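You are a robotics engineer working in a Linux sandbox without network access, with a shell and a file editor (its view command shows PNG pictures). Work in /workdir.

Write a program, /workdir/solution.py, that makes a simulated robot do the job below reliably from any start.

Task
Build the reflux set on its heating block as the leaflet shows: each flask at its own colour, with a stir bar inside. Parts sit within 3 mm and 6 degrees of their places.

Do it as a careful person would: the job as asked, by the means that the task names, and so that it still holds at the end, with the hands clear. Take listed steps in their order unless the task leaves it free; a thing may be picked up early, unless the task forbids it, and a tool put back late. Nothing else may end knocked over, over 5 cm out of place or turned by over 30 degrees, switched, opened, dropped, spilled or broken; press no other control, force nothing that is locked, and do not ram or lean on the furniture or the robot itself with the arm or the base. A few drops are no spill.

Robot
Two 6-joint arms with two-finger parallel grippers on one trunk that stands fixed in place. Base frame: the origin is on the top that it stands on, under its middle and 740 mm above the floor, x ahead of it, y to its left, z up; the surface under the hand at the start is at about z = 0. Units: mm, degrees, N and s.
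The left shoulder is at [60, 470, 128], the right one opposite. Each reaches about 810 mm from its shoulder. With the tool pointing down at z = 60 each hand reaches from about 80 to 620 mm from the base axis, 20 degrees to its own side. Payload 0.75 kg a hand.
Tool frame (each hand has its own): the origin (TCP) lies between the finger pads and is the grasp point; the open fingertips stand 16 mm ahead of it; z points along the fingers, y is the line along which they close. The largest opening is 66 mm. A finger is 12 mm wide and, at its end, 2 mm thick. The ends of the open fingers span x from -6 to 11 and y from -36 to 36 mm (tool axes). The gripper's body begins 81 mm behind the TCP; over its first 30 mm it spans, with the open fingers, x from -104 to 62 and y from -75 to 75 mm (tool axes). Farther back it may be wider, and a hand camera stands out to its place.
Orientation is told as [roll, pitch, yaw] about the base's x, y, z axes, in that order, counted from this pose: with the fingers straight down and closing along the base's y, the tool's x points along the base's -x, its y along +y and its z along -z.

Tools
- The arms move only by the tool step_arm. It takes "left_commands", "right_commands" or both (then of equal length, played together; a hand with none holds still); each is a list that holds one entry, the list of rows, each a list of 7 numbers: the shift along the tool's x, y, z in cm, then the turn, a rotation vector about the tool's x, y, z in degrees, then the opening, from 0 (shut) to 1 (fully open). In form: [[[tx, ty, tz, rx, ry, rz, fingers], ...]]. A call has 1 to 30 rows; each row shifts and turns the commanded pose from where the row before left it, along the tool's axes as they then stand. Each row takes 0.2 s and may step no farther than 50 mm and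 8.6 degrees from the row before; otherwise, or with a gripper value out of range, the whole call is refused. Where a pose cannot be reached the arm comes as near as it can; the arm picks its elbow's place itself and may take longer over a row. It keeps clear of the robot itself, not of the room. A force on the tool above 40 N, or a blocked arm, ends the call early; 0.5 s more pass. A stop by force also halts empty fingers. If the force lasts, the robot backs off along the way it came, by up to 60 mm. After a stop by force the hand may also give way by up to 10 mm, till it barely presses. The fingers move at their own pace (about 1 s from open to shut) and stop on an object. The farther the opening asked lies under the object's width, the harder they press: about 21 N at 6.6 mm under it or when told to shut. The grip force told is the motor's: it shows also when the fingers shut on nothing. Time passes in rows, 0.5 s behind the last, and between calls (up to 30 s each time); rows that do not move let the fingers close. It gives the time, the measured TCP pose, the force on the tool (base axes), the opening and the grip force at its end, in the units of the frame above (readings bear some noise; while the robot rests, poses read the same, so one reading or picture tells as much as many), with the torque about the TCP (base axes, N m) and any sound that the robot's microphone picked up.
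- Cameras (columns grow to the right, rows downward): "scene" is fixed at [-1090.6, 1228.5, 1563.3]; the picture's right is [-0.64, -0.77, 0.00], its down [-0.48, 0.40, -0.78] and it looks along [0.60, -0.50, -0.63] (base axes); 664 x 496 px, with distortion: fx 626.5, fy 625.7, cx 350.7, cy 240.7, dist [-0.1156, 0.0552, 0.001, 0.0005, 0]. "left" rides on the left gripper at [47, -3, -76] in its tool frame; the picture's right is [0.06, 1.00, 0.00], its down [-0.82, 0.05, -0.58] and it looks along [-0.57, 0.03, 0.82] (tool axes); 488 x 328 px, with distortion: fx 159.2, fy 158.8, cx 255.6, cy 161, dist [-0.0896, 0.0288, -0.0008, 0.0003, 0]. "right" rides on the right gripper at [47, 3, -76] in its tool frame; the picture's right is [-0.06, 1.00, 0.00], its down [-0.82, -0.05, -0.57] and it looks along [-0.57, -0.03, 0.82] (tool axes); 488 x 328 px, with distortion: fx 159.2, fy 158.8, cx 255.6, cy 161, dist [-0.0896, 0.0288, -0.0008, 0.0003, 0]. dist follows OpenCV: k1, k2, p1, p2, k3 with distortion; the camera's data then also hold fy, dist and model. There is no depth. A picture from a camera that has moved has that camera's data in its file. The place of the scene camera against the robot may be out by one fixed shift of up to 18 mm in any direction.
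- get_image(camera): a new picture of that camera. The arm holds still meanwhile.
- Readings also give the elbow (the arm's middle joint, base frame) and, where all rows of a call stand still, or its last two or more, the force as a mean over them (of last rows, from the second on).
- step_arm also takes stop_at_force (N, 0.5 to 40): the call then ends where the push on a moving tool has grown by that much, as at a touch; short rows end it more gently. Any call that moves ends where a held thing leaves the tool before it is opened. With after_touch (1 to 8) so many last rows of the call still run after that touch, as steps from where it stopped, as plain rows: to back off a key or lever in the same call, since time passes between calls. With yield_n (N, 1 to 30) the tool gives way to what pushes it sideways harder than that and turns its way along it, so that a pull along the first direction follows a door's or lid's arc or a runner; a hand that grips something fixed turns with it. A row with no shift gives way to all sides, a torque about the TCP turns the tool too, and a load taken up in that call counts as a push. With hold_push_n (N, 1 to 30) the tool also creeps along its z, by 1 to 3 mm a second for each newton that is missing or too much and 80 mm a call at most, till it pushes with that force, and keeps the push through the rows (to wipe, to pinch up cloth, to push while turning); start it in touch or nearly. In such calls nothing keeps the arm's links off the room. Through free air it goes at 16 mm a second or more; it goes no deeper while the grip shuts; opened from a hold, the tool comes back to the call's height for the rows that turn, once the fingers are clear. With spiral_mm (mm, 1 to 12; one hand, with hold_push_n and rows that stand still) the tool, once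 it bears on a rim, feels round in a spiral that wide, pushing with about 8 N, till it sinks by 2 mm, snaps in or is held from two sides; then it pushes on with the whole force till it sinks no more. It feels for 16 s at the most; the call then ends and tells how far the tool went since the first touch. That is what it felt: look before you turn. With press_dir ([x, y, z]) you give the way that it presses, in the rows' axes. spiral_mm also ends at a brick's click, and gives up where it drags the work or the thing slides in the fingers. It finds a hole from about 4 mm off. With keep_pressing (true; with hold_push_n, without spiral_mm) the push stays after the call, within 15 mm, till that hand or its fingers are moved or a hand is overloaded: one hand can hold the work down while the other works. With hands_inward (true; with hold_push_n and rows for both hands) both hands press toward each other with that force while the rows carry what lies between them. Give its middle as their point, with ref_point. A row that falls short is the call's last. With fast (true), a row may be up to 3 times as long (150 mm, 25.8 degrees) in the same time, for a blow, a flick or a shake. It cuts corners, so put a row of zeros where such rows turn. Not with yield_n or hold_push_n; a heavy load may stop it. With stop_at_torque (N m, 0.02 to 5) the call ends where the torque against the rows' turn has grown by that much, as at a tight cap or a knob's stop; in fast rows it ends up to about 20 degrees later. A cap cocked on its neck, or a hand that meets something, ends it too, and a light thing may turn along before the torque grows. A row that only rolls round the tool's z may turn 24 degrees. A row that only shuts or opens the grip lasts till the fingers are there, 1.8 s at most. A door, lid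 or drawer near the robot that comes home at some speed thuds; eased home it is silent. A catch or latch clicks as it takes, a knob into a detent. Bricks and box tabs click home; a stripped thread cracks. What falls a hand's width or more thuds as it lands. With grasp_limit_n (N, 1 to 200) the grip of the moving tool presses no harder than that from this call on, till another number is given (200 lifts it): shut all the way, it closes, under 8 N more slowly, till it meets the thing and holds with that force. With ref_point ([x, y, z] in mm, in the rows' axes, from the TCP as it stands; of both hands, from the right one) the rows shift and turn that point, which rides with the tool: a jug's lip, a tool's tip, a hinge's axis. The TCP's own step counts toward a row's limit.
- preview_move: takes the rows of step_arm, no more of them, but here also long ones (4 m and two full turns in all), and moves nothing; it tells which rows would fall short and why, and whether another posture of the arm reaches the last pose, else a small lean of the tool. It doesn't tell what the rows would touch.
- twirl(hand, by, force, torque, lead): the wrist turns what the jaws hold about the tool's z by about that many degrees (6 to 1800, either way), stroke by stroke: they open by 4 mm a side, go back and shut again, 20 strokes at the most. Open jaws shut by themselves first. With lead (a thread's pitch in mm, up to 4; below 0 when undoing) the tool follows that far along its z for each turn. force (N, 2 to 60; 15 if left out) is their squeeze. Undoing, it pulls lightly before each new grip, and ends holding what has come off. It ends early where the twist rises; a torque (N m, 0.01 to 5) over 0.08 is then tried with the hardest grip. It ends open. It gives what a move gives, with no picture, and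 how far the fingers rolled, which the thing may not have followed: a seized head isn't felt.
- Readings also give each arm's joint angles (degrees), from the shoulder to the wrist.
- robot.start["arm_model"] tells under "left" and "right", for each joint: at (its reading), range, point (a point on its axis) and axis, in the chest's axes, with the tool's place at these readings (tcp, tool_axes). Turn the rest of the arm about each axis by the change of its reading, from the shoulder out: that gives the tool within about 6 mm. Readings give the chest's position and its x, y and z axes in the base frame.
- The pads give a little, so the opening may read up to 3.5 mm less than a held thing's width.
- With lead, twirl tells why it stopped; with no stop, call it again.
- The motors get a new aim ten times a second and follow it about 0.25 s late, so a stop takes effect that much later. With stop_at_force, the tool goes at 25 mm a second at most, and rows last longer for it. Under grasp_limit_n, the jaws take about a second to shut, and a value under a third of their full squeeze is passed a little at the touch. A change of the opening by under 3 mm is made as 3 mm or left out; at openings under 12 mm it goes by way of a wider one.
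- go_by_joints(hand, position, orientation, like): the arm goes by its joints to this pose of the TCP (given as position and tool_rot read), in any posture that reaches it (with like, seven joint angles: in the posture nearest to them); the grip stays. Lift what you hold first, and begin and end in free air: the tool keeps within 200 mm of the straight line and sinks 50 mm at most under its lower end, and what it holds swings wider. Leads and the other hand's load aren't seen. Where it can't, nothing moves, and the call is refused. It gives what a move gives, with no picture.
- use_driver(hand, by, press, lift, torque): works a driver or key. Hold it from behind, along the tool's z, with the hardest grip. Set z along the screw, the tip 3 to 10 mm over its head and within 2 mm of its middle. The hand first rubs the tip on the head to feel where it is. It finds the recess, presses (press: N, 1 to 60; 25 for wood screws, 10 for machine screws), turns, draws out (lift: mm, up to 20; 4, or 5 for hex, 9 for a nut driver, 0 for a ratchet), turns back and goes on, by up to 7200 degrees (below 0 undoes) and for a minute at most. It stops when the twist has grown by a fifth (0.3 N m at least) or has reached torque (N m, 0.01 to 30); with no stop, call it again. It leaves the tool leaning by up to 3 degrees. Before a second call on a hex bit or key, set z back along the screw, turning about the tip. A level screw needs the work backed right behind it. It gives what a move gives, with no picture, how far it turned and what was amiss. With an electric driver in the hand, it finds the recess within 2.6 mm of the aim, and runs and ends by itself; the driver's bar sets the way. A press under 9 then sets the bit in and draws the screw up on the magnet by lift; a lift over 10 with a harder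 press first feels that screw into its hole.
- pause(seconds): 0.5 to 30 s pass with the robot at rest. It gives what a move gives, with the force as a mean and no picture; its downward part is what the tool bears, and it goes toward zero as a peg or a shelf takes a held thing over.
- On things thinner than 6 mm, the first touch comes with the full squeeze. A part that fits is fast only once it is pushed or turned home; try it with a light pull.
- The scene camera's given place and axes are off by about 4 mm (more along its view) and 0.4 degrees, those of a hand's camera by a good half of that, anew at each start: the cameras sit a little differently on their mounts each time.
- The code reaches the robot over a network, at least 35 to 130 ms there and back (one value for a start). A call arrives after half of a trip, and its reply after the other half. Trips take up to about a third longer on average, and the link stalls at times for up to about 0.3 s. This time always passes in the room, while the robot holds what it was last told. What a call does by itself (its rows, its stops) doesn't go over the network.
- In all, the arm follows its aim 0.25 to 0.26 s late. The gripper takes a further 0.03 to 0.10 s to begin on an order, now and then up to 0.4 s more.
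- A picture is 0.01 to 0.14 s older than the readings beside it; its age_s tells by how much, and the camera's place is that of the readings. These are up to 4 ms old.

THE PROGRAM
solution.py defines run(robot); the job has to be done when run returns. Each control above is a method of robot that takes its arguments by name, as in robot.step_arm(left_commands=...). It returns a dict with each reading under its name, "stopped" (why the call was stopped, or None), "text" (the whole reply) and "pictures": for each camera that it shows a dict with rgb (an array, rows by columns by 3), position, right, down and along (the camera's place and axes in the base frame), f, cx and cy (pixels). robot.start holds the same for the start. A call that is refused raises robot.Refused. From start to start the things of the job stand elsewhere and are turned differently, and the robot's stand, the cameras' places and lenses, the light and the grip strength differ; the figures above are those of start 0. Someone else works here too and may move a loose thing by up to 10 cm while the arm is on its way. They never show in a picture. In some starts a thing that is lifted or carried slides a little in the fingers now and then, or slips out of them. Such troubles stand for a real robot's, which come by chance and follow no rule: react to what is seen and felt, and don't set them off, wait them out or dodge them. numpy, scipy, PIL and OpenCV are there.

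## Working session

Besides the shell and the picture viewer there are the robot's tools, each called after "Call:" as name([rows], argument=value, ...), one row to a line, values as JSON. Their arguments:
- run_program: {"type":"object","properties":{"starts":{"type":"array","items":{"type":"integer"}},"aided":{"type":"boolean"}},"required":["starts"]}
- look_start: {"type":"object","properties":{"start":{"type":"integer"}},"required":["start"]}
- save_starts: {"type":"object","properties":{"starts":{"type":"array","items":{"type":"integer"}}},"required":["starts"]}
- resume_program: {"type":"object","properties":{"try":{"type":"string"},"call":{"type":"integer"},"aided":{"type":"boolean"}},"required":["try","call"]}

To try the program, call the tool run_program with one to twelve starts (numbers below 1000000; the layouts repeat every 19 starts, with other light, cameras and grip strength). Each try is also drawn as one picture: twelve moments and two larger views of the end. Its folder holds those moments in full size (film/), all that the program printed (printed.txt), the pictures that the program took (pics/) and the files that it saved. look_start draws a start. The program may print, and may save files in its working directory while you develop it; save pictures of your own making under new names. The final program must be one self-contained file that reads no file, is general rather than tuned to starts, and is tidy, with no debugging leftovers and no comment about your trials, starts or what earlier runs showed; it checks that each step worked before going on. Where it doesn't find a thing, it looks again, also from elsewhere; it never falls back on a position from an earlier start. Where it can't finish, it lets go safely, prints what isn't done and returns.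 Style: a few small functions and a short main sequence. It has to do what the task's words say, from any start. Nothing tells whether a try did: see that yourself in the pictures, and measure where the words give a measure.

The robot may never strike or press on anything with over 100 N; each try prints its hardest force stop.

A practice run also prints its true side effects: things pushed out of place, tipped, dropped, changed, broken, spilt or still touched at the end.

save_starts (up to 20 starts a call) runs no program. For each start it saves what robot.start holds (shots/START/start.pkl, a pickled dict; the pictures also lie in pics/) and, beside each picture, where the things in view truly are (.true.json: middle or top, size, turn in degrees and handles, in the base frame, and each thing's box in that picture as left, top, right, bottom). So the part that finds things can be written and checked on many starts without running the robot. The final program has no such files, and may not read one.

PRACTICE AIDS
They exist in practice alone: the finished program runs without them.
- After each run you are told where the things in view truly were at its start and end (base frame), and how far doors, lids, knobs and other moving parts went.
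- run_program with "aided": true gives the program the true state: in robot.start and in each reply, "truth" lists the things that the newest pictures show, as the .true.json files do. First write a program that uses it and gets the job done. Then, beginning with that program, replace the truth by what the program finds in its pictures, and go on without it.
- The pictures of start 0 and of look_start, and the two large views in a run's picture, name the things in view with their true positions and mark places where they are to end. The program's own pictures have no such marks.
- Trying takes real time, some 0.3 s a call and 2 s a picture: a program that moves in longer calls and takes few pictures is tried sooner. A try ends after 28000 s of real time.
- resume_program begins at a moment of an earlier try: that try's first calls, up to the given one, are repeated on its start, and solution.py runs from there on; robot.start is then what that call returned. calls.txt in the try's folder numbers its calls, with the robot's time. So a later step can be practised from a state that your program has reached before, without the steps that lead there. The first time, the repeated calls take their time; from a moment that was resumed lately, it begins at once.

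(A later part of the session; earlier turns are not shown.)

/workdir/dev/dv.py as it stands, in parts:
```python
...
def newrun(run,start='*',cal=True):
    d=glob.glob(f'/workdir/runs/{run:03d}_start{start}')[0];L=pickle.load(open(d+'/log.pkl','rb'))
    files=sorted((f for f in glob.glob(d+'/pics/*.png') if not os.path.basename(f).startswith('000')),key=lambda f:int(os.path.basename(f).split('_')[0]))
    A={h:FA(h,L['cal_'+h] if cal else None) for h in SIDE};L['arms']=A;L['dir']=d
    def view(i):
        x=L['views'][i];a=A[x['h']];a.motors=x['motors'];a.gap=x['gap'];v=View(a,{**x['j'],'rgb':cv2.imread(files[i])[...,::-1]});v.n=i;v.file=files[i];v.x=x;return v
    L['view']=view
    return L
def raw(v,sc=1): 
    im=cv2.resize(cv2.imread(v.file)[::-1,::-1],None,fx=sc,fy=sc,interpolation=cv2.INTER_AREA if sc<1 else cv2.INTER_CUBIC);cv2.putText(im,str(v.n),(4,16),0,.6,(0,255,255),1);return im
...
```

```bash
cd /workdir; cat src/e_plan.py src/g_job.py src/h_hands.py
```

```text
# ---------------------------------------------------------------- keeping clear of things

def box(frame, low, high):
    """A solid: the way into its own frame, its half sizes and the radius of its upright edges."""
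    return inv(frame @ pose(np.add(low, high) / 2)), np.subtract(high, low) / 2, 0


def drum(frame, low, high, radius):
    return inv(frame @ shift(Z, (low + high) / 2)), np.array([0, 0, (high - low) / 2]), radius


def distance(solids, points):
    """How far points are outside the nearest solid, up to 150 mm."""
    flat = np.float32(points).reshape(-1, 3)
    nearest = np.full(len(flat), 150, np.float32)
    for inward, half, radius in solids:
        x, y, z = np.abs(np.float32(inward[:3, :3]) @ flat.T + np.float32(inward[:3, 3:])) - np.float32(half)[:, None]
        around = np.sqrt(x.clip(0) ** 2 + y.clip(0) ** 2) + np.maximum(x, y).clip(None, 0) - radius
        nearest = np.minimum(nearest, np.sqrt(around.clip(0) ** 2 + z.clip(0) ** 2) + np.maximum(around, z).clip(None, 0))
    return nearest.reshape(np.shape(points)[:-1])


def hand_balls(opening):
    """The gripper as balls (x, y, z, radius) in the tool frame."""
    slices = [(14.5, -4.5, 9.5, 1.5), (8, -6, 10, 3), (0, -8, 10, 5), (-10, -11, 12, 7), (-22, -14, 14, 10),
              (-40, -19, 19, 14), (-62, -10, 10, 15)]
    fingers = [(x, side * (opening / 2 + r), z, r) for z, low, high, r in slices for x in np.linspace(low, high, 3)
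               for side in (1, -1)]
    rail = [(x, y, -87, 17) for x in (-10, 10) for y in range(-66, 67, 22)]
    body = [(-6, 0, z, 42) for z in (-125, -160, -200)]
    return np.array(fingers + rail + body + [(-55, 0, -118, 30), (-85, 0, -118, 30), (53, 0, -83, 14), (38, 0, -100, 18)])


ROBOT = [drum(np.eye(4), 0, 55, 62), drum(np.eye(4), 0, 125, 50), drum(pose(100 * Z, -22 * Y), 0, 700, 35),
         *(drum(pose(shoulder(side) * (1, 1, 0)), 0, high, r) for side in (1, -1) for high, r in ((25, 110), (190, 70)))]
FOREARM_BALLS = np.array([(x, 0, 0, 40) for x in range(40, 301, 43)])


def arm_balls(arm, joints, opening):
    """Centres and radii of balls that cover the forearm, the hand and its load."""
    _, fore, tool = arm.links(joints)
    hand = hand_balls(opening)
    if arm.load:
        balls = arm.load.kind.balls
        hand = np.r_[hand, np.c_[carry(arm.grip, balls[:, :3]), balls[:, 3]]]
    centres = np.concatenate([carry(tool, hand[:, :3]), carry(fore, FOREARM_BALLS[:, :3])], -2)
    return centres, np.r_[hand[:, 3], FOREARM_BALLS[:, 3]]


def room(arm, joints, solids, opening=None):
    """The gap between the arm and the solids or the table in each posture; fingertips may go down to the table."""
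    gaps = np.full(joints.shape[:-1], -99.0)
    valid = ((joints > JOINT_LOW - 3) & (joints < JOINT_HIGH + 3)).all(-1)
    if valid.any():
        centres, radii = arm_balls(arm, joints[valid], arm.gap if opening is None else opening)
        gaps[valid] = (np.minimum(distance(solids, centres), centres[..., 2] + 12 * (radii < 8)) - radii).min(-1)
    return gaps


def strain(joints):
    """A cost that grows as joints near the ends of their ranges."""
    margin = np.minimum(joints - JOINT_LOW, JOINT_HIGH - joints)
    return ((1 - margin / 15).clip(0) ** 2).sum(-1) + 99 * (margin < 0).any(-1)


def effort(start, goal):
    return norm((goal - start) * (1, 1, 0.8, 0.5, 0.5, 0.35), axis=-1)


def travel(arm, goal, solids):
    """Goes to the joint angles by the shortest way that keeps well clear, straight or over raised waypoints."""
    def ways_out(joints):
        tool = arm.links(joints)[2]
        inward = unit((shoulder(arm.side) - tool[:3, 3]) * (1, 1, 0))
        outs = arm.solve(np.array([pose(up * Z + pull * inward) @ tool @ shift(Z, -back) for up, pull, back in
                                   ((40, 0, 0), (90, 0, 0), (30, 0, 50), (100, 40, 60), (170, 30, 0), (220, 100, 0))]))
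        return [[]] + [[out] for out in outs if strain(out) < 50]

    def roughness(a, b):
        key = (*a, *b)
        if key not in known:
            way = np.linspace(a, b, int(effort(a, b) / 1.2) + 3)
            away = np.array([effort(start, way), effort(way, goal)])
            wanted = np.minimum(25, (ends[:, None] + 1.2 * away).min(0))
            gaps = room(arm, way, solids)
            known[key] = 1e4 * (gaps < np.minimum(wanted, 10) - 4).any() + 6 * (wanted - gaps).clip(0).max()
        return known[key]

    start, known, best = arm.joints, {}, (1e4, None)
    ends = room(arm, np.array([start, goal]), solids)
    paths = [np.array([start, *first, *between, *last, goal])
             for first, between, last in product(ways_out(start), ([], [parking(arm)]), ways_out(goal))]
    for length, path in sorted(((effort(p[:-1], p[1:]).sum(), p) for p in paths), key=lambda pair: pair[0]):
        if length < best[0]:
            best = min(best, (length + sum(map(roughness, path, path[1:])), path), key=lambda pair: pair[0])
    if best[1] is None:
        raise Failed(f"the {arm.name} arm has no clear way")
    for corner in best[1][1:]:
        arm.follow([corner])


def leaning(heading, lean):
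    """The fingers point down and lean toward the heading, with the camera on their underside."""
    return spin(Z, heading) @ spin(Y, -lean) @ DOWN


def parking(arm):
    return arm.solve(pose((280, 470 * arm.side, 260)) @ leaning(0, 20))


def combinations(*axes):
    return np.array(list(product(*axes)), float).T


def viewpoint(arm, point, solids, earlier=(), ranges=(50, 85, 130), leans=(0, 18, 36)):
    """Joint angles for a near, clear look at a point, from a direction unlike those of the earlier views."""
    heading, lean, away = combinations(range(0, 360, 15), leans, ranges)
    tools = pose(point) @ leaning(heading, lean) @ pose(np.outer(away + 76, (0.2, 0, -1)) + (-47, 0, 76))
    joints, eyes = arm.solve(tools), carry(tools, np.array([[47, 0, -76]]))[:, 0]
    sights = unit(eyes - point)
    cost = effort(arm.joints, joints) / 60 + strain(joints) + (away - ranges[0]) / 70
    cost += 2 * (distance(solids, point + sights[:, None] * np.arange(35, 130, 10)[:, None]).min(1) < 4)
    for view in earlier:
        apart = np.degrees(np.arccos((sights @ unit(view.camera[:3, 3] - point)).clip(-1, 1)))
        cost += 4 * (1 - apart / 45).clip(0) ** 2
    gaps = room(arm, joints, solids)
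    cost += (25 - gaps).clip(0) / 10 + 99 * (gaps < 14)
    if cost.min() > 50:
        raise Failed(f"the {arm.name} hand cannot look there")
    return joints[cost.argmin()]


# ---------------------------------------------------------------- the table

UNSEEN = [box(np.eye(4), (-150, -600, 0), (700, 600, 135)), box(np.eye(4), (480, -600, 0), (700, 600, 280))]


class Bench:
    """What is known of the table and the things on it."""

    def __init__(self, robot):
        self.arms = [Arm(robot, "left", 1), Arm(robot, "right", -1)]
        self.block, self.fixtures, self.parts = None, UNSEEN, []

    def solids(self, arm, without=()):
        other = next(a for a in self.arms if a is not arm)
        centres, radii = arm_balls(other, other.joints, OPEN)
        bulk = [drum(pose(c), -r - 15, r + 15, r + 40) for c, r in zip(centres[::-2], radii[::-2]) if r > 25]
        bulk.append(drum(other.tool, -100, 20, 85))
        return ROBOT + bulk + self.fixtures + [s for part in self.parts if part not in (arm.load, *without) for s in part.solids()]

    def go(self, arm, joints):
        travel(arm, joints, self.solids(arm))

    def use(self, arm):
        """Parks the other arm."""
        for other in self.arms:
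            if other is not arm and effort(other.joints, parking(other)) > 5:
                self.go(other, parking(other))

    def peer(self, arm, point, earlier=(), **options):
        self.go(arm, viewpoint(arm, point, self.solids(arm), earlier, **options))
        arm.fingers(arm.opening, 1)
        return arm.look()


def sight_block(bench, arm):
    """Views of the block from many sides, with its pose in each, and all views that were taken."""
    views, sightings = [], []
    for x, y in product((270, 170, 370), (50, -70, 170)):
        views.append(bench.peer(arm, np.array([x, y, BLOCK_TOP]), ranges=(160, 200), leans=(0, 15)))
        frame = find_block(views[-1])
        if frame is not None:
            break
    else:
        raise Failed("the block was not found")
    sightings.append((views[-1], frame))
    for k in range(16):
        point = carry(frame, np.array([[0, (-40, 30)[k % 2], BLOCK_TOP]]))[0]
        views.append(bench.peer(arm, point, views, ranges=(120, 150, 190), leans=(-20, 0, 20, 35, 50)))
        seen = find_block(views[-1])
        if seen is not None:
            sightings.append((views[-1], seen))
        if len(sightings) == 9:
            return sightings, views
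    raise Failed(f"the {arm.name} camera does not see the block well")


def survey(bench, arm):
    """Views of the arm's half of the table."""
    views = []
    for x, y in ((430, 60), (440, 260), (380, 450), (260, 300), (190, 100), (40, 240)):
        point, pair = np.array([x, y * arm.side, 20]), []
        for _ in range(2):
            pair.append(bench.peer(arm, point, pair, ranges=(170, 210, 250), leans=(0, 15, 30)))
        views += pair
    return views


# ---------------------------------------------------------------- picking and placing

APPROACH = 45
HEADINGS = np.arange(0, 360, 10)


def awkwardness(arm, tools, moves, solids, opening):
    """A cost for each tool pose, from how tight it is there and after each (rise, step back)."""
    joints = arm.solve(np.array([shift(Z, rise) @ tools @ shift(Z, -back) for rise, back in moves]))
    gaps = room(arm, joints, solids, opening).min(0)
    return strain(joints).max(0) + ((12 - gaps).clip(0) / 4) ** 2 + 99 * (gaps < 1.5)


def placings(bench, arm, part, grip, seat):
    """Tool poses that bring a part, held so, to its seat, and their costs."""
    tools = seat @ spin(Z, HEADINGS) @ inv(grip)
    moves = ((0, 0), (0, 20), (0, APPROACH), (20, 0), (40, 0))
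    load, arm.load = arm.load, None
    costs = awkwardness(arm, tools, moves, bench.solids(arm, [part]), part.kind.width + 14)
    arm.load = load
    return tools, costs


def best_grasp(bench, arm, part, seat):
    """The cost, tool pose and opening of the best way to take a part so that it can be brought to its seat."""
    kind, options = part.kind, [(99, None, None, None)]
    tilt = tilt_of(part.frame)
    frame = pose(part.frame[:3, 3]) @ spin(Z, np.degrees(np.arctan2(part.frame[1, 2], part.frame[0, 2]))) @ spin(Y, tilt)
    frames = [frame, frame @ pose(kind.length * Z, 180 * X)] if kind is BAR and tilt > 45 else [frame]
    rolls = HEADINGS if tilt < 60 else np.array([0]) if kind is BAR else np.array([0, -8, 8])
    solids = bench.solids(arm)
    for frame, (rank, lean) in product(frames, enumerate(kind.leans)):
        if rank / 3 > min(option[0] for option in options):
            continue
        grasp = shift(Z, kind.hold) @ leaning(0, lean) @ pose((-1, 0, -kind.bite))
        tools = frame @ spin(Z, rolls) @ grasp
        tips = carry(tools, np.array([(x, y * (kind.width / 2 + 2), 16) for x in (-6, 11) for y in (1, -1)]))
        tools = shift(Z, (1.3 - tips[..., 2].min(1)).clip(0)) @ tools
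        common = rank / 3 + placings(bench, arm, part, inv(grasp), seat)[1].min() + effort(arm.joints, arm.solve(tools)) / 150
        common += 5 * np.abs(tools[:, 2, 1])
        for spare, extra in ((26, 0), (14, 0.5)):
            costs = common + extra + awkwardness(arm, tools, ((0, 0), (0, 20), (0, APPROACH), (30, 0)), solids, kind.width + spare)
            options.append((costs.min(), tools[costs.argmin()], kind.width + spare, frame))
    return min(options, key=lambda option: option[0])


def measure(bench, arm, part, views):
    """Finds a part anew in close views, near the place where it was."""
    stance = min(part.kind.stances, key=lambda s: abs(s[0] - tilt_of(part.frame)))
    frame, share = lock_on(part.kind, stance, carry(part.frame, stance[3] * Z[None])[0], views, 10)
    print(f"   measure {part.kind.name} {share:.2f} moved {Part(part.kind, frame).middle - part.middle} axis {frame[:3, 2]}")
    if share < 0.4:
        raise Failed(f"the {part.kind.name} is not where it was")
    part.frame = frame


def pick(bench, arm, part, seat):
    kind, views = part.kind, []
    arm.opening = OPEN
    for _ in range(2):
        views.append(bench.peer(arm, part.middle, views, leans=(15, 30, 45) if tilt_of(part.frame) < 30 else (-15, 5, 25)))
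    measure(bench, arm, part, views)
    cost, tool, opening, part.frame = best_grasp(bench, arm, part, seat)
    if cost >= 99:
        raise Failed(f"the {kind.name} cannot be gripped")
    grip = inv(tool) @ part.frame
    print(f"   grasp cost {cost:.1f} opening {opening} lean {180 - tilt_of(grip):.0f} tool {tool[:3, 3]} {tool[:3, 2]}")
    arm.fingers(opening)
    bench.go(arm, arm.solve(tool @ shift(Z, -APPROACH)))
    arm.slide(tool @ shift(Z, -22))
    arm.settle(tool @ shift(Z, -22), 1.5)
    views.append(arm.look())
    frame, share = fit(kind, part.frame, views, stance_slack(part.frame))
    print(f"   last look {share:.2f} moved {frame[:3, 3] - part.frame[:3, 3]}")
    part.frame = frame
    tool = frame @ inv(grip)
    arm.slide(tool @ shift(Z, -5), 8)
    arm.settle(tool, 0.7, (0, 0, 12))
    arm.look()
    arm.fingers(0, 6)
    arm.grip = inv(arm.tool) @ part.frame
    print(f"   gap {arm.gap} err {(inv(tool) @ arm.tool)[:3, 3]} {turn_of(inv(tool) @ arm.tool)}")
    if abs(arm.gap - kind.width + 1) > 3.5:
        raise Failed(f"the fingers missed the {kind.name}")
    arm.load = part
    arm.slide(shift(Z, 32) @ arm.tool, 8)
    measure_grip(arm, [arm.look()])


def measure_grip(arm, views):
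    """Finds how the load sits in the fingers."""
    kind = arm.load.kind
    grip, share = fit(kind, arm.grip, [view.from_hand() for view in views], (2, 1, 2, 1, 3, 1), shift(Z, kind.bite))
    print(f"   grip {share:.2f} tip moved {grip[:3, 3] - arm.grip[:3, 3]} turned {turn_of(grip @ inv(arm.grip))} gap {arm.gap}")
    arm.grip = grip


def aligned(arm, seat):
    """The tool pose nearest to the present one that puts the load on the seat's axis, with its foot at the seat."""
    return seat @ spin(Z, turn_of(inv(seat) @ arm.tool @ arm.grip)[2]) @ inv(arm.grip)


def lower(arm, goal):
    """Goes straight down to a tool pose, or until the load rests on something. Gives the height that is left."""
    sag, stalls = arm.sag.copy(), 0
    for _ in range(25):
        height = (arm.tool - goal)[2, 3]
        if height < 0.5 or stalls == 3:
            break
        step = min(height + 0.5, 3)
        arm.follow([arm.solve(shift(Z, height - step) @ goal)])
        stalls = stalls + 1 if height - (arm.tool - goal)[2, 3] < 0.3 * step else 0
        print("      ", (arm.tool - goal) @ arm.grip[:, 3], arm.robot.last[arm.name + "_wrist_force"])
        arm.sag = sag.copy()
    arm.send([arm.motors - sag])
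    return (arm.tool - goal)[2, 3]


def place(bench, arm, seat, depth, host=None):
    """Lowers the load by depth into its seat, which rides on the host part if there is one, and lets go."""
    part = arm.load
    tools, costs = placings(bench, arm, part, arm.grip, seat)
    costs += effort(arm.joints, arm.solve(tools)) / 150
    if costs.min() >= 99:
        raise Failed(f"the {part.kind.name} cannot be brought to its place")
    tool, views = tools[costs.argmin()], []
    print(f"   place cost {costs.min():.1f} {tool[:3, 2]} {arm.solve(tool)}")
    for side in (30, -30):
        bench.go(arm, arm.solve(shift(Z, depth + 22) @ tool @ shift(Y, side)))
        arm.fingers(0, 1)
        views.append(arm.look())
    bench.go(arm, arm.solve(shift(Z, depth + 14) @ tool))
    views.append(arm.look())
    measure_grip(arm, views)
    if host:
        frame, share = fit(host.kind, host.frame, views, (2, 2, 1, 0.3, 0.3, 0.1))
        print(f"   host {share:.2f} moved {(frame - host.frame) @ [0, 0, host.kind.length, 1]}")
        seat, host.frame = frame @ inv(host.frame) @ seat, frame
    tool = aligned(arm, pose(seat[:3, 3]))
    arm.settle(shift(Z, depth + 7) @ tool, 1, arm.grip[:3, 3])
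    arm.settle(shift(Z, depth + 4) @ tool, 0.6, arm.grip[:3, 3])
    arm.look()
    left = lower(arm, shift(Z, 0 if part.kind is BAR else -4) @ tool)
    arm.look()
    print(f"   lowered, left {left - 4:.1f}")
    part.frame = arm.tool @ arm.grip
    arm.fingers(part.kind.width + 14, 5)
    arm.load = None
    arm.slide(arm.tool @ shift(Z, -APPROACH), 10)
    arm.look()
```

```bash
cd /workdir/dev; cat rec.py x1.py x2.py fake.py dv.py t.py; cat ../lay.py
```

```text
"dev recorder: logs views/moves for offline study"
import pickle,time,numpy as np,sol
np.set_printoptions(precision=2,suppress=True,linewidth=190)
LOG=dict(views=[],moves=[],notes=[])
class Rec:
    def __init__(s,robot): s.r=robot;s.start=robot.start;s.Refused=robot.Refused;s.t=0;s.n=0;s.truth=robot.start.get('truth')
    def __getattr__(s,k):
        f=getattr(s.r,k)
        def g(**kw):
            r=f(**kw);s.n+=1;s.t=r.get('t',s.t);s.last=r
            if r.get('truth'): s.truth=r['truth']
            if k!='get_image' and (r['stopped'] or 'short' in r['text'].split('truth')[0]): print('!!',s.t,r['stopped'],[l for l in r['text'].split('\n') if 'short' in l and 'truth' not in l and 'stir' not in l][:2])
            return r
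        return g
_look=sol.Arm.look
def look(a):
    v=_look(a);v.n=len(LOG['views']);p=a.robot.last['pictures'][a.name]
    LOG['views'].append(dict(h=a.name,motors=a.motors,gap=a.gap,t=a.robot.t,call=a.robot.n,truth=a.robot.last.get('truth'),j={k:x for k,x in p.items() if k!='rgb'},load=a.load and a.load.kind.name,grip=a.grip))
    return v
sol.Arm.look=look
_send=sol.Arm.send
def send(a,aims):
    try: _send(a,aims)
    finally: LOG['moves'].append((a.name,a.robot.t,len(aims),a.aim,a.motors,a.sag.copy(),a.robot.last.get(a.name+'_wrist_force'),a.gap))
sol.Arm.send=send
_adopt=sol.Arm.adopt
def adopt(a,e): _adopt(a,e);LOG['cal_'+a.name]=e.copy()
sol.Arm.adopt=adopt
def note(*a): LOG['notes'].append(a)
def save(): pickle.dump(LOG,open('log.pkl','wb'))
from rec import *
from sol import *
def run(robot):
    robot=Rec(robot)
    try:
        b=Bench(robot);S=[]
        for arm in b.arms:
            b.use(arm);s,v=sight_block(b,arm);S+=s;t=robot.t;v2=survey(b,arm);print(arm.name,len(v),t,robot.t)
        LOG['block']=B=calibrate(b.arms,S);print(B[:2,3],turn_of(B));print(LOG['cal_left']);print(LOG['cal_right']);print(time.process_time())
    finally: save()
from rec import *
from sol import *
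import json
def from_truth(b,robot):
    s=None
    T={t['name']:t['centre'] for t in robot.start['truth']}
    import os,sys;sys.path.insert(0,'/workdir');import lay;cwd=os.getcwd();s=int(cwd.split('start')[-1])%19;os.chdir('/workdir');th=lay.things(s);os.chdir(cwd)
    b.fixtures=[box(b.block,(-70,-165,0),(62,141,33)),box(b.block,(-39,-138,0),(39,109,62))]
    for t in th:
        n=t['name'];c=np.array(t['centre']);sz=np.array(t['size']);F=pose(c,t['yaw']*Z)
        if 'stand' in n: b.fixtures.append(box(F,-sz/2,sz/2));continue
        if 'leaflet' in n: b.fixtures.append(box(pose(c*[1,1,0],(t['yaw']+90)*Z)@pose((-96,0,0),20*Y),(0,-215,-20),(200,215,290)));continue
        k=FLASKS[n.split('-')[0]] if 'flask' in n else BAR if 'bar' in n else CONDENSER if 'cond' in n else TUBE if 'tube' in n else THERMOMETER
        b.parts.append(Part(k,pose(c)@spin(Z,t['yaw']-90)@spin(Y,t['tilt'])@shift(Z,-k.length/2)))
def setup(robot):
    b=Bench(robot);S=[]
    for arm in b.arms:
        b.use(arm);s,v=sight_block(b,arm);S+=s
    LOG['block']=b.block=calibrate(b.arms,S);from_truth(b,robot);return b
def inspect(b,arm,part):
    views=[];arm.opening=OPEN
    for _ in range(3): views.append(b.peer(arm,carry(part.frame,np.array([[0,0,part.kind.length-15]]))[0],views,leans=(15,30,45)))
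    f,q=fit(part.kind,part.frame,views,(3,3,3,3,3,.1));note('insp',part.kind.name,f,[v.n for v in views]);part.frame=f
    print(f'   inspect {q:.2f} foot {(inv(b.block)@f)[:3,3]} axis {f[:3,2]}')
def run(robot):
    robot=Rec(robot)
    try:
        b=setup(robot);L,R=b.arms;free=list(b.parts);F={};C={}
        def job(kind,seat,depth,host=None,arms=b.arms):
            opts=[(best_grasp(b,a,p,seat)[0],i,a,p) for i,(a,p) in enumerate(product(arms,[p for p in free if p.kind is kind]))]
            if not opts: return
            c,_,a,p=min(opts);print(robot.t,kind.name,a.name,p.middle,'%.1f'%c,'view',len(LOG['views']),'call',robot.n);free.remove(p);b.use(a)
            if host and kind is not BAR: inspect(b,a,host)
            if host: seat=pose(carry(host.frame,np.array([[0,0,host.kind.length-depth]]))[0])
            pick(b,a,p,seat);place(b,a,seat,depth,host)
            if kind is BAR: b.parts.remove(p)
            else: inspect(b,a,p)
            return p
        for c in('green','blue','red'): F[c]=job(FLASKS[c],b.block@pose((0,WELLS[c],WELL_FLOOR)),16,arms=[L])
        for c in F: job(BAR,F[c].frame@shift(Z,65),3,F[c],arms=[L])
        job(THERMOMETER,b.block@pose((0,PROBE_HOLE,62-25)),25)
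        for c in('red','blue','green'): C[c]=job(CONDENSER,F[c].frame@shift(Z,48),20,F[c])
        for c in C: job(TUBE,C[c].frame@shift(Z,101),19,C[c])
    except Failed as e: print('FAILED',e)
    finally: save()
"kinematic stand-in for planning tests"
from sol import *
import sol,pickle
class Fake:
    class Refused(Exception): pass
    def __init__(s): s.start=pickle.load(open('/workdir/shots/3/start.pkl','rb'));s.T={};s.t=0;s.g={'left':66,'right':66}
    def reply(s):
        r={'text':'','stopped':None,'t':s.t}
        for h,T in s.T.items(): r[h+'_position']=T[:3,3];r[h+'_tool_rot']=Rotation.from_matrix((T@DOWN)[:3,:3]).as_euler('xyz',degrees=True);r[h+'_finger_gap']=s.g[h]
        return r
    def go_by_joints(s,hand,position,orientation): s.T[hand]=pose(position)@DOWN;return s.reply()
    def step_arm(s,**k):
        for h in s.T:
            for r in k.get(h+'_commands',[[]])[0]:
                assert norm(r[:3])<5 and norm(r[3:6])<8.6,r
                s.T[h]=s.T[h]@pose(np.array(r[:3])*10,r[3:6]);s.t+=.2;s.g[h]=r[6]*66
        s.t+=.5;return s.reply()
    def get_image(s,camera):
        T=s.T[camera]@pose((47,0,-76),(-27.5,-27.5,87));p=dict(s.start['pictures'][camera]);p.update(position=T[:3,3],right=T[:3,0],down=T[:3,1],along=T[:3,2])
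        return {'pictures':{camera:p}}
from ld import load,sheet,glob,pickle,json,os,ik,SIDE
import sol,time
from sol import *
np.set_printoptions(precision=2,suppress=True,linewidth=190)
class FA(Arm):
    def __init__(s,h,e=None): s.name=h;s.side=SIDE[h];s.adopt(np.zeros(17) if e is None else e);s.load=None
def newrun(run,start='*',cal=True):
    d=glob.glob(f'/workdir/runs/{run:03d}_start{start}')[0];L=pickle.load(open(d+'/log.pkl','rb'))
    files=sorted((f for f in glob.glob(d+'/pics/*.png') if not os.path.basename(f).startswith('000')),key=lambda f:int(os.path.basename(f).split('_')[0]))
    A={h:FA(h,L['cal_'+h] if cal else None) for h in SIDE};L['arms']=A;L['dir']=d
    def view(i):
        x=L['views'][i];a=A[x['h']];a.motors=x['motors'];a.gap=x['gap'];v=View(a,{**x['j'],'rgb':cv2.imread(files[i])[...,::-1]});v.n=i;v.file=files[i];v.x=x;return v
    L['view']=view
    return L
def raw(v,sc=1): 
    im=cv2.resize(cv2.imread(v.file)[::-1,::-1],None,fx=sc,fy=sc,interpolation=cv2.INTER_AREA if sc<1 else cv2.INTER_CUBIC);cv2.putText(im,str(v.n),(4,16),0,.6,(0,255,255),1);return im
def oldview(A,x):
    h=x['cam'];A[h].motors=ik(h,x['p'],x['R'],False);return View(A[h],{**x['j'],'rgb':cv2.imread(x['file'])[...,::-1]})
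def overlay(v,shape,T,sc=6,pad=12,found=True,size=None):
    P,u,n,w=match(v,shape,T,2);E=v.project(carry(T,shape.edges(carry(inv(T),v.camera[:3,3][None])[0])[0]))
    c=v.project(carry(T,np.array([shape.middle*0,shape.middle*2])));E=np.r_[E,c];E=E[(E>-999).all(1)]
    if not len(E): return np.zeros((8,8,3),np.uint8)
    lo=np.clip(E.min(0)-pad,0,[480,320]).astype(int);hi=np.clip(E.max(0)+pad,lo+8,[488,328]).astype(int)
    if size: sc=size/max(hi-lo)
    im=np.uint8(np.clip(v.rgb[lo[1]:hi[1],lo[0]:hi[0],::-1]*125,0,255));o=cv2.resize(im,None,fx=sc,fy=sc,interpolation=cv2.INTER_CUBIC)
    if len(P) and found is not None:
      for a,b,ww in zip(v.project(carry(T,P)),u,w):
        f=lambda a:tuple(((a-lo+.5)*sc*8-4).astype(int))
        cv2.circle(o,f(a),9,(0,255,0) if ww>0 else (0,0,255),-1,cv2.LINE_AA,3)
        if ww>0 and found: cv2.line(o,f(a),f(b),(0,255,255),1,cv2.LINE_AA,3)
    return o[::-1,::-1]
from fake import *
import time,x2,os,json
np.set_printoptions(precision=2,suppress=True,linewidth=190)
BL=json.load(open('blocks.json'))
for s in range(19):
    r=Fake();b=Bench(r);b.block=pose((*BL[str(s)][:2],0));r.start['truth']=[]
    os.makedirs(f'/tmp/start{s}',exist_ok=True);os.chdir(f'/tmp/start{s}');x2.from_truth(b,r)
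    for a in b.arms: a.motors=parking(a)
    free=list(b.parts);out=[];t=time.time()
    for k,y,z in [(FLASKS[c],WELLS[c],46) for c in('green','blue','red')]+[(BAR,y,111) for y in(-68,0,68)]+[(THERMOMETER,-120,37)]+[(k,y,z) for k,z in((CONDENSER,94),(TUBE,195)) for y in(68,0,-68)]:
        seat=b.block@pose((0,y,z));o=[(*best_grasp(b,a,p,seat),a,p) for a in b.arms for p in free if p.kind is k]
        if not o: continue
        c,tool,op,fr,a,p=min(o,key=lambda x:x[0]);out.append('%s%s %.1f/%d'%(k.name[:2],a.name[0].upper(),c,0 if tool is None else round(180-tilt_of(inv(tool)@fr))));free.remove(p);p.frame=seat
        if k is BAR: b.parts.remove(p)
    print(s,' '.join(out),'%.0fs'%(time.time()-t))
import json,glob
def things(s):
    out={}
    for c in ['scene','left','right']:
        for t in json.load(open(f'shots/{s}/pics/000_{c}.true.json'))['things']:
            out[(t['name'],tuple(t.get('centre',t.get('top',[0]))))]=t
    return list(out.values())
if __name__=='__main__':
  for s in range(19):
    print('---',s)
    d={}
    for t in things(s):
        d.setdefault(t['name'],[]).append(t)
    for n in sorted(d):
        print('  %-20s'%n[:20],[int(x) for x in d[n][0]['size']],' '.join('(%d,%d,%d y%d t%d)'%(*t['centre'],t['yaw'],t['tilt']) for t in d[n]))
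```

```bash
cd /workdir; python3 lay.py | cut -c1-200 | head -120; ls start0/pics; ls shots | head -30
```

```text
--- 0
  air condenser        [28, 28, 120] (388,-200,70 y-96 t0) (382,-255,70 y-96 t0) (376,-309,70 y-96 t0)
  blue-banded flask    [42, 42, 68] (285,516,34 y126 t0)
  condenser stand      [177, 56, 30] (382,-255,15 y-96 t0)
  dial thermometer     [28, 28, 61] (367,-86,9 y-94 t77)
  green-banded flask   [42, 42, 68] (381,147,34 y-126 t0)
  guard tube           [22, 22, 68] (266,-178,34 y-111 t0) (400,67,34 y143 t0) (281,-356,34 y161 t0)
  guard tube stand     [188, 56, 34] (218,-240,17 y-90 t0)
  red-banded flask     [42, 42, 68] (363,362,34 y108 t0)
  reflux leaflet       [420, 193, 265] (568,124,133 y-86 t0)
  short stir bar       [8, 8, 25] (231,376,4 y-156 t90) (312,271,4 y-27 t90)
  stir bar stand       [132, 56, 14] (123,216,7 y-116 t0)
--- 1
  air condenser        [28, 28, 120] (284,-149,70 y-86 t0) (288,-204,70 y-86 t0) (291,-259,70 y-86 t0)
  blue-banded flask    [42, 42, 68] (251,366,34 y98 t0)
  condenser stand      [177, 56, 30] (288,-204,15 y-86 t0)
  dial thermometer     [28, 28, 61] (387,-105,8 y-156 t77)
  green-banded flask   [42, 42, 68] (395,138,34 y-158 t0)
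  guard tube           [22, 22, 68] (72,-187,34 y175 t0) (320,-355,34 y-111 t0)
  guard tube stand     [188, 56, 34] (168,-240,17 y-90 t0)
  red-banded flask     [42, 42, 68] (291,271,34 y-98 t0)
  reflux leaflet       [420, 193, 265] (557,55,133 y-90 t0)
  short stir bar       [8, 8, 25] (309,381,4 y142 t90) (12,222,4 y-33 t90) (225,216,4 y-98 t90)
  stir bar stand       [132, 56, 14] (158,300,7 y-90 t0)
--- 2
  air condenser        [28, 28, 120] (469,-59,70 y-111 t0) (449,-110,70 y-111 t0) (429,-161,70 y-111 t0)
  blue-banded flask    [42, 42, 68] (438,425,34 y-60 t0)
  condenser stand      [177, 56, 30] (449,-110,15 y-111 t0)
  dial thermometer     [28, 28, 61] (381,-88,9 y1 t77)
  green-banded flask   [42, 42, 68] (473,175,34 y73 t0)
  guard tube           [22, 22, 68] (212,-252,34 y-54 t0) (475,91,34 y-42 t0) (241,-144,34 y93 t0)
  guard tube stand     [188, 56, 34] (286,-241,17 y-84 t0)
  red-banded flask     [42, 42, 68] (362,335,34 y-96 t0)
  short stir bar       [8, 8, 25] (258,390,18 y-90 t0) (113,282,4 y-174 t90) (155,121,4 y110 t90)
  stir bar stand       [132, 56, 14] (258,350,7 y-90 t0)
--- 3
  air condenser        [28, 28, 120] (419,-150,70 y-121 t0) (390,-197,70 y-121 t0) (362,-244,70 y-121 t0)
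  blue-banded flask    [42, 42, 68] (375,370,34 y-124 t0)
  condenser stand      [177, 56, 30] (390,-197,15 y-121 t0)
  dial thermometer     [28, 28, 61] (198,-103,9 y-85 t77)
  green-banded flask   [42, 42, 68] (372,300,34 y-74 t0)
  guard tube           [22, 22, 68] (352,-327,34 y-28 t0) (240,-306,34 y110 t0) (439,-36,34 y134 t0)
  guard tube stand     [188, 56, 34] (268,-190,17 y-90 t0)
  red-banded flask     [42, 42, 68] (451,269,34 y-56 t0)
  short stir bar       [8, 8, 25] (137,324,4 y-168 t90) (388,234,4 y-89 t90) (202,231,4 y25 t90)
  stir bar stand       [132, 56, 14] (258,350,7 y-90 t0)
--- 4
  air condenser        [28, 28, 120] (434,-134,70 y-88 t0) (437,-189,70 y-88 t0) (439,-244,70 y-88 t0)
  blue-banded flask    [42, 42, 68] (375,392,34 y144 t0)
  condenser stand      [177, 56, 30] (437,-189,15 y-88 t0)
  dial thermometer     [28, 28, 61] (302,-378,9 y-164 t77)
  green-banded flask   [42, 42, 68] (360,318,34 y-64 t0)
  guard tube           [22, 22, 68] (173,-282,34 y162 t0) (473,-13,34 y149 t0) (265,-65,34 y43 t0)
  guard tube stand     [188, 56, 34] (330,-228,17 y-85 t0)
  red-banded flask     [42, 42, 68] (438,252,34 y-133 t0)
  short stir bar       [8, 8, 25] (273,441,4 y-135 t90) (147,347,4 y174 t90) (295,278,4 y101 t90)
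  stir bar stand       [132, 56, 14] (258,350,7 y-90 t0)
--- 5
  air condenser        [28, 28, 120] (445,-66,70 y-95 t0) (441,-121,70 y-95 t0) (437,-176,70 y-95 t0)
  blue-banded flask    [42, 42, 68] (368,488,34 y58 t0)
  condenser stand      [177, 56, 30] (441,-121,15 y-95 t0)
  dial thermometer     [28, 28, 61] (304,-333,9 y-142 t77)
  green-banded flask   [42, 42, 68] (336,270,34 y151 t1)
  guard tube           [22, 22, 68] (408,95,34 y-105 t0) (172,-232,34 y-164 t0) (224,-69,34 y-115 t0)
  guard tube stand     [188, 56, 34] (326,-193,17 y-102 t0)
  red-banded flask     [42, 42, 68] (412,257,34 y36 t0)
  short stir bar       [8, 8, 25] (118,286,4 y135 t90) (79,265,4 y-114 t90) (67,184,4 y142 t90)
  stir bar stand       [132, 56, 14] (258,350,7 y-90 t0)
--- 6
  air condenser        [28, 28, 120] (318,-169,70 y-94 t0) (314,-224,70 y-94 t0) (310,-279,70 y-94 t0)
  blue-banded flask    [42, 42, 68] (366,293,34 y74 t0)
  condenser stand      [177, 56, 30] (314,-224,15 y-94 t0)
  dial thermometer     [28, 28, 61] (401,-197,9 y147 t77)
  green-banded flask   [42, 42, 68] (290,260,34 y73 t0)
  guard tube           [22, 22, 68] (398,-279,34 y-104 t0) (129,-322,34 y139 t0) (343,-52,34 y150 t0)
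  guard tube stand     [188, 56, 34] (218,-240,17 y-90 t0)
  red-banded flask     [42, 42, 68] (325,372,34 y-98 t0)
  reflux leaflet       [420, 193, 265] (529,116,133 y-97 t0)
  short stir bar       [8, 8, 25] (216,366,4 y-21 t90) (117,223,18 y-94 t0) (237,230,4 y-48 t90)
--- 7
  air condenser        [28, 28, 120] (362,-209,70 y-79 t0) (373,-263,70 y-79 t0) (383,-317,70 y-79 t0)
  blue-banded flask    [42, 42, 68] (231,397,34 y96 t0)
  condenser stand      [177, 56, 30] (373,-263,15 y-79 t0)
  dial thermometer     [28, 28, 61] (484,-175,9 y-89 t77)
  green-banded flask   [42, 42, 68] (414,156,34 y34 t0)
  guard tube           [22, 22, 68] (182,-242,34 y-40 t0) (278,-156,34 y159 t0) (448,-223,34 y163 t0)
  guard tube stand     [188, 56, 34] (268,-290,17 y-90 t0)
  red-banded flask     [42, 42, 68] (402,303,34 y-85 t0)
  reflux leaflet       [420, 193, 265] (617,-29,133 y-90 t0)
  short stir bar       [8, 8, 25] (412,79,4 y-33 t90)
  stir bar stand       [132, 56, 14] (168,214,7 y-72 t0)
--- 8
  air condenser        [28, 28, 120] (258,-169,70 y-78 t0) (270,-223,70 y-78 t0) (281,-277,70 y-78 t0)
  blue-banded flask    [42, 42, 68] (278,342,34 y-85 t0)
  condenser stand      [177, 56, 30] (270,-223,15 y-78 t0)
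  dial thermometer     [28, 28, 61] (323,-345,9 y-12 t77)
  green-banded flask   [42, 42, 68] (368,90,34 y-119 t0)
  guard tube           [22, 22, 68] (-38,-134,11 y104 t90) (339,-66,34 y33 t0) (350,-166,34 y2 t0)
  guard tube stand     [188, 56, 34] (54,-200,17 y-76 t0)
  red-banded flask     [42, 42, 68] (360,284,34 y-63 t0)
  reflux leaflet       [420, 193, 265] (546,1,133 y-86 t0)
  short stir bar       [8, 8, 25] (219,329,4 y-176 t90) (236,215,4 y-123 t90) (75,198,4 y-168 t90)
--- 9
  air condenser        [28, 28, 120] (431,-79,70 y-107 t0) (416,-132,70 y-107 t0) (400,-185,70 y-107 t0)
  blue-banded flask    [42, 42, 68] (440,383,34 y84 t0)
  condenser stand      [177, 56, 30] (416,-132,15 y-107 t0)
  dial thermometer     [28, 28, 61] (238,-390,8 y-91 t77)
  green-banded flask   [42, 42, 68] (360,234,34 y23 t0)
  guard tube           [22, 22, 68] (365,75,34 y107 t0) (178,-376,34 y-61 t0) (146,-140,34 y62 t0)
  guard tube stand     [188, 56, 34] (218,-240,17 y-90 t0)
  red-banded flask     [42, 42, 68] (322,360,34 y18 t0)
  short stir bar       [8, 8, 25] (251,409,4 y-176 t90) (298,294,4 y-56 t90) (301,230,4 y-31 t90)
  stir bar stand       [132, 56, 14] (208,300,7 y-90 t0)
--- 10
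  air condenser        [28, 28, 120] (369,-263,70 y-65 t0) (392,-312,70 y-65 t0) (415,-362,70 y-65 t0)
  condenser stand      [177, 56, 30] (392,-312,15 y-65 t0)
  dial thermometer     [28, 28, 61] (98,-115,9 y2 t77)
  green-banded flask   [42, 42, 68] (505,192,34 y-170 t0)
  guard tube           [22, 22, 68] (410,79,34 y-55 t0) (400,-58,34 y-11 t0) (67,-259,34 y-5 t0)
  guard tube stand     [188, 56, 34] (140,-175,17 y-120 t0)
000_left.json
000_left.png
000_right.json
000_right.png
000_scene.json
000_scene.png
0
1
10
1000
1001
11
12
13
14
15
16
17
18
19
2
20
3
38
39
4
5
6
7
8
9
```

View /workdir/start0/pics/000_scene.png

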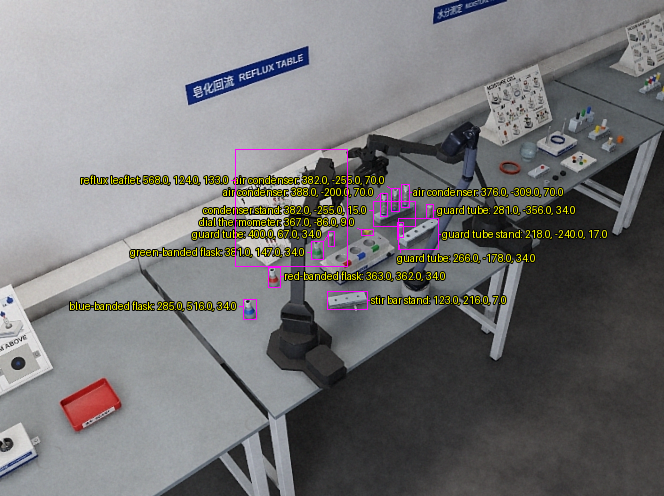

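```bash
cd /workdir/dev; cat ld.py; rm -f ../v/*.png; cat > t2.py <<'E'
from dv import *
L=newrun(8,3)
n=len(L['views']);print(n,[ (i,v['h'][0]) for i,v in enumerate(L['views'])])
ims=[raw(L['view'](i),0.8) for i in range(9,21)]
cv2.imwrite('/workdir/v/a.png',np.vstack([np.hstack(ims[i:i+4]) for i in range(0,12,4)]))
ims=[raw(L['view'](i),0.8) for i in range(n-12,n)]
cv2.imwrite('/workdir/v/b.png',np.vstack([np.hstack(ims[i:i+4]) for i in range(0,12,4)]))
E
python3 t2.py
```

```text
import pickle,glob,json,cv2,numpy as np,os,sys
sys.path.insert(0,'/workdir/dev')
from kin import *
def load(run,start='*'):
    run=glob.glob(f'/workdir/runs/{run:03d}_start{start}')[0]
    log=pickle.load(open(run+'/log.pkl','rb'))
    files=sorted(f for f in glob.glob(run+'/pics/*.png') if not os.path.basename(f).startswith('000'))
    pics=[x for x in log if x['kind']=='pic']
    assert len(files)==len(pics),(len(files),len(pics))
    for f,x in zip(files,pics): x['file']=f;x['j']=json.load(open(f[:-3]+'json'))
    return log,pics
def sheet(ims,cols,out,scale=1):
    ims=[cv2.resize(i,None,fx=scale,fy=scale,interpolation=cv2.INTER_CUBIC if scale>1 else cv2.INTER_AREA) for i in ims]
    h=max(i.shape[0] for i in ims);w=max(i.shape[1] for i in ims)
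    ims=[cv2.copyMakeBorder(i,0,h-i.shape[0],0,w-i.shape[1],0) for i in ims]
    while len(ims)%cols: ims.append(ims[0]*0)
    cv2.imwrite(out,np.vstack([np.hstack(ims[i:i+cols]) for i in range(0,len(ims),cols)]))
47 [(0, 'l'), (1, 'l'), (2, 'l'), (3, 'l'), (4, 'l'), (5, 'l'), (6, 'l'), (7, 'l'), (8, 'l'), (9, 'l'), (10, 'l'), (11, 'l'), (12, 'l'), (13, 'l'), (14, 'l'), (15, 'l'), (16, 'l'), (17, 'l'), (18, 'l'), (19, 'l'), (20, 'l'), (21, 'l'), (22, 'l'), (23, 'l'), (24, 'r'), (25, 'r'), (26, 'r'), (27, 'r'), (28, 'r'), (29, 'r'), (30, 'r'), (31, 'r'), (32, 'r'), (33, 'r'), (34, 'r'), (35, 'r'), (36, 'r'), (37, 'r'), (38, 'r'), (39, 'r'), (40, 'r'), (41, 'r'), (42, 'r'), (43, 'r'), (44, 'r'), (45, 'r'), (46, 'r')]
```

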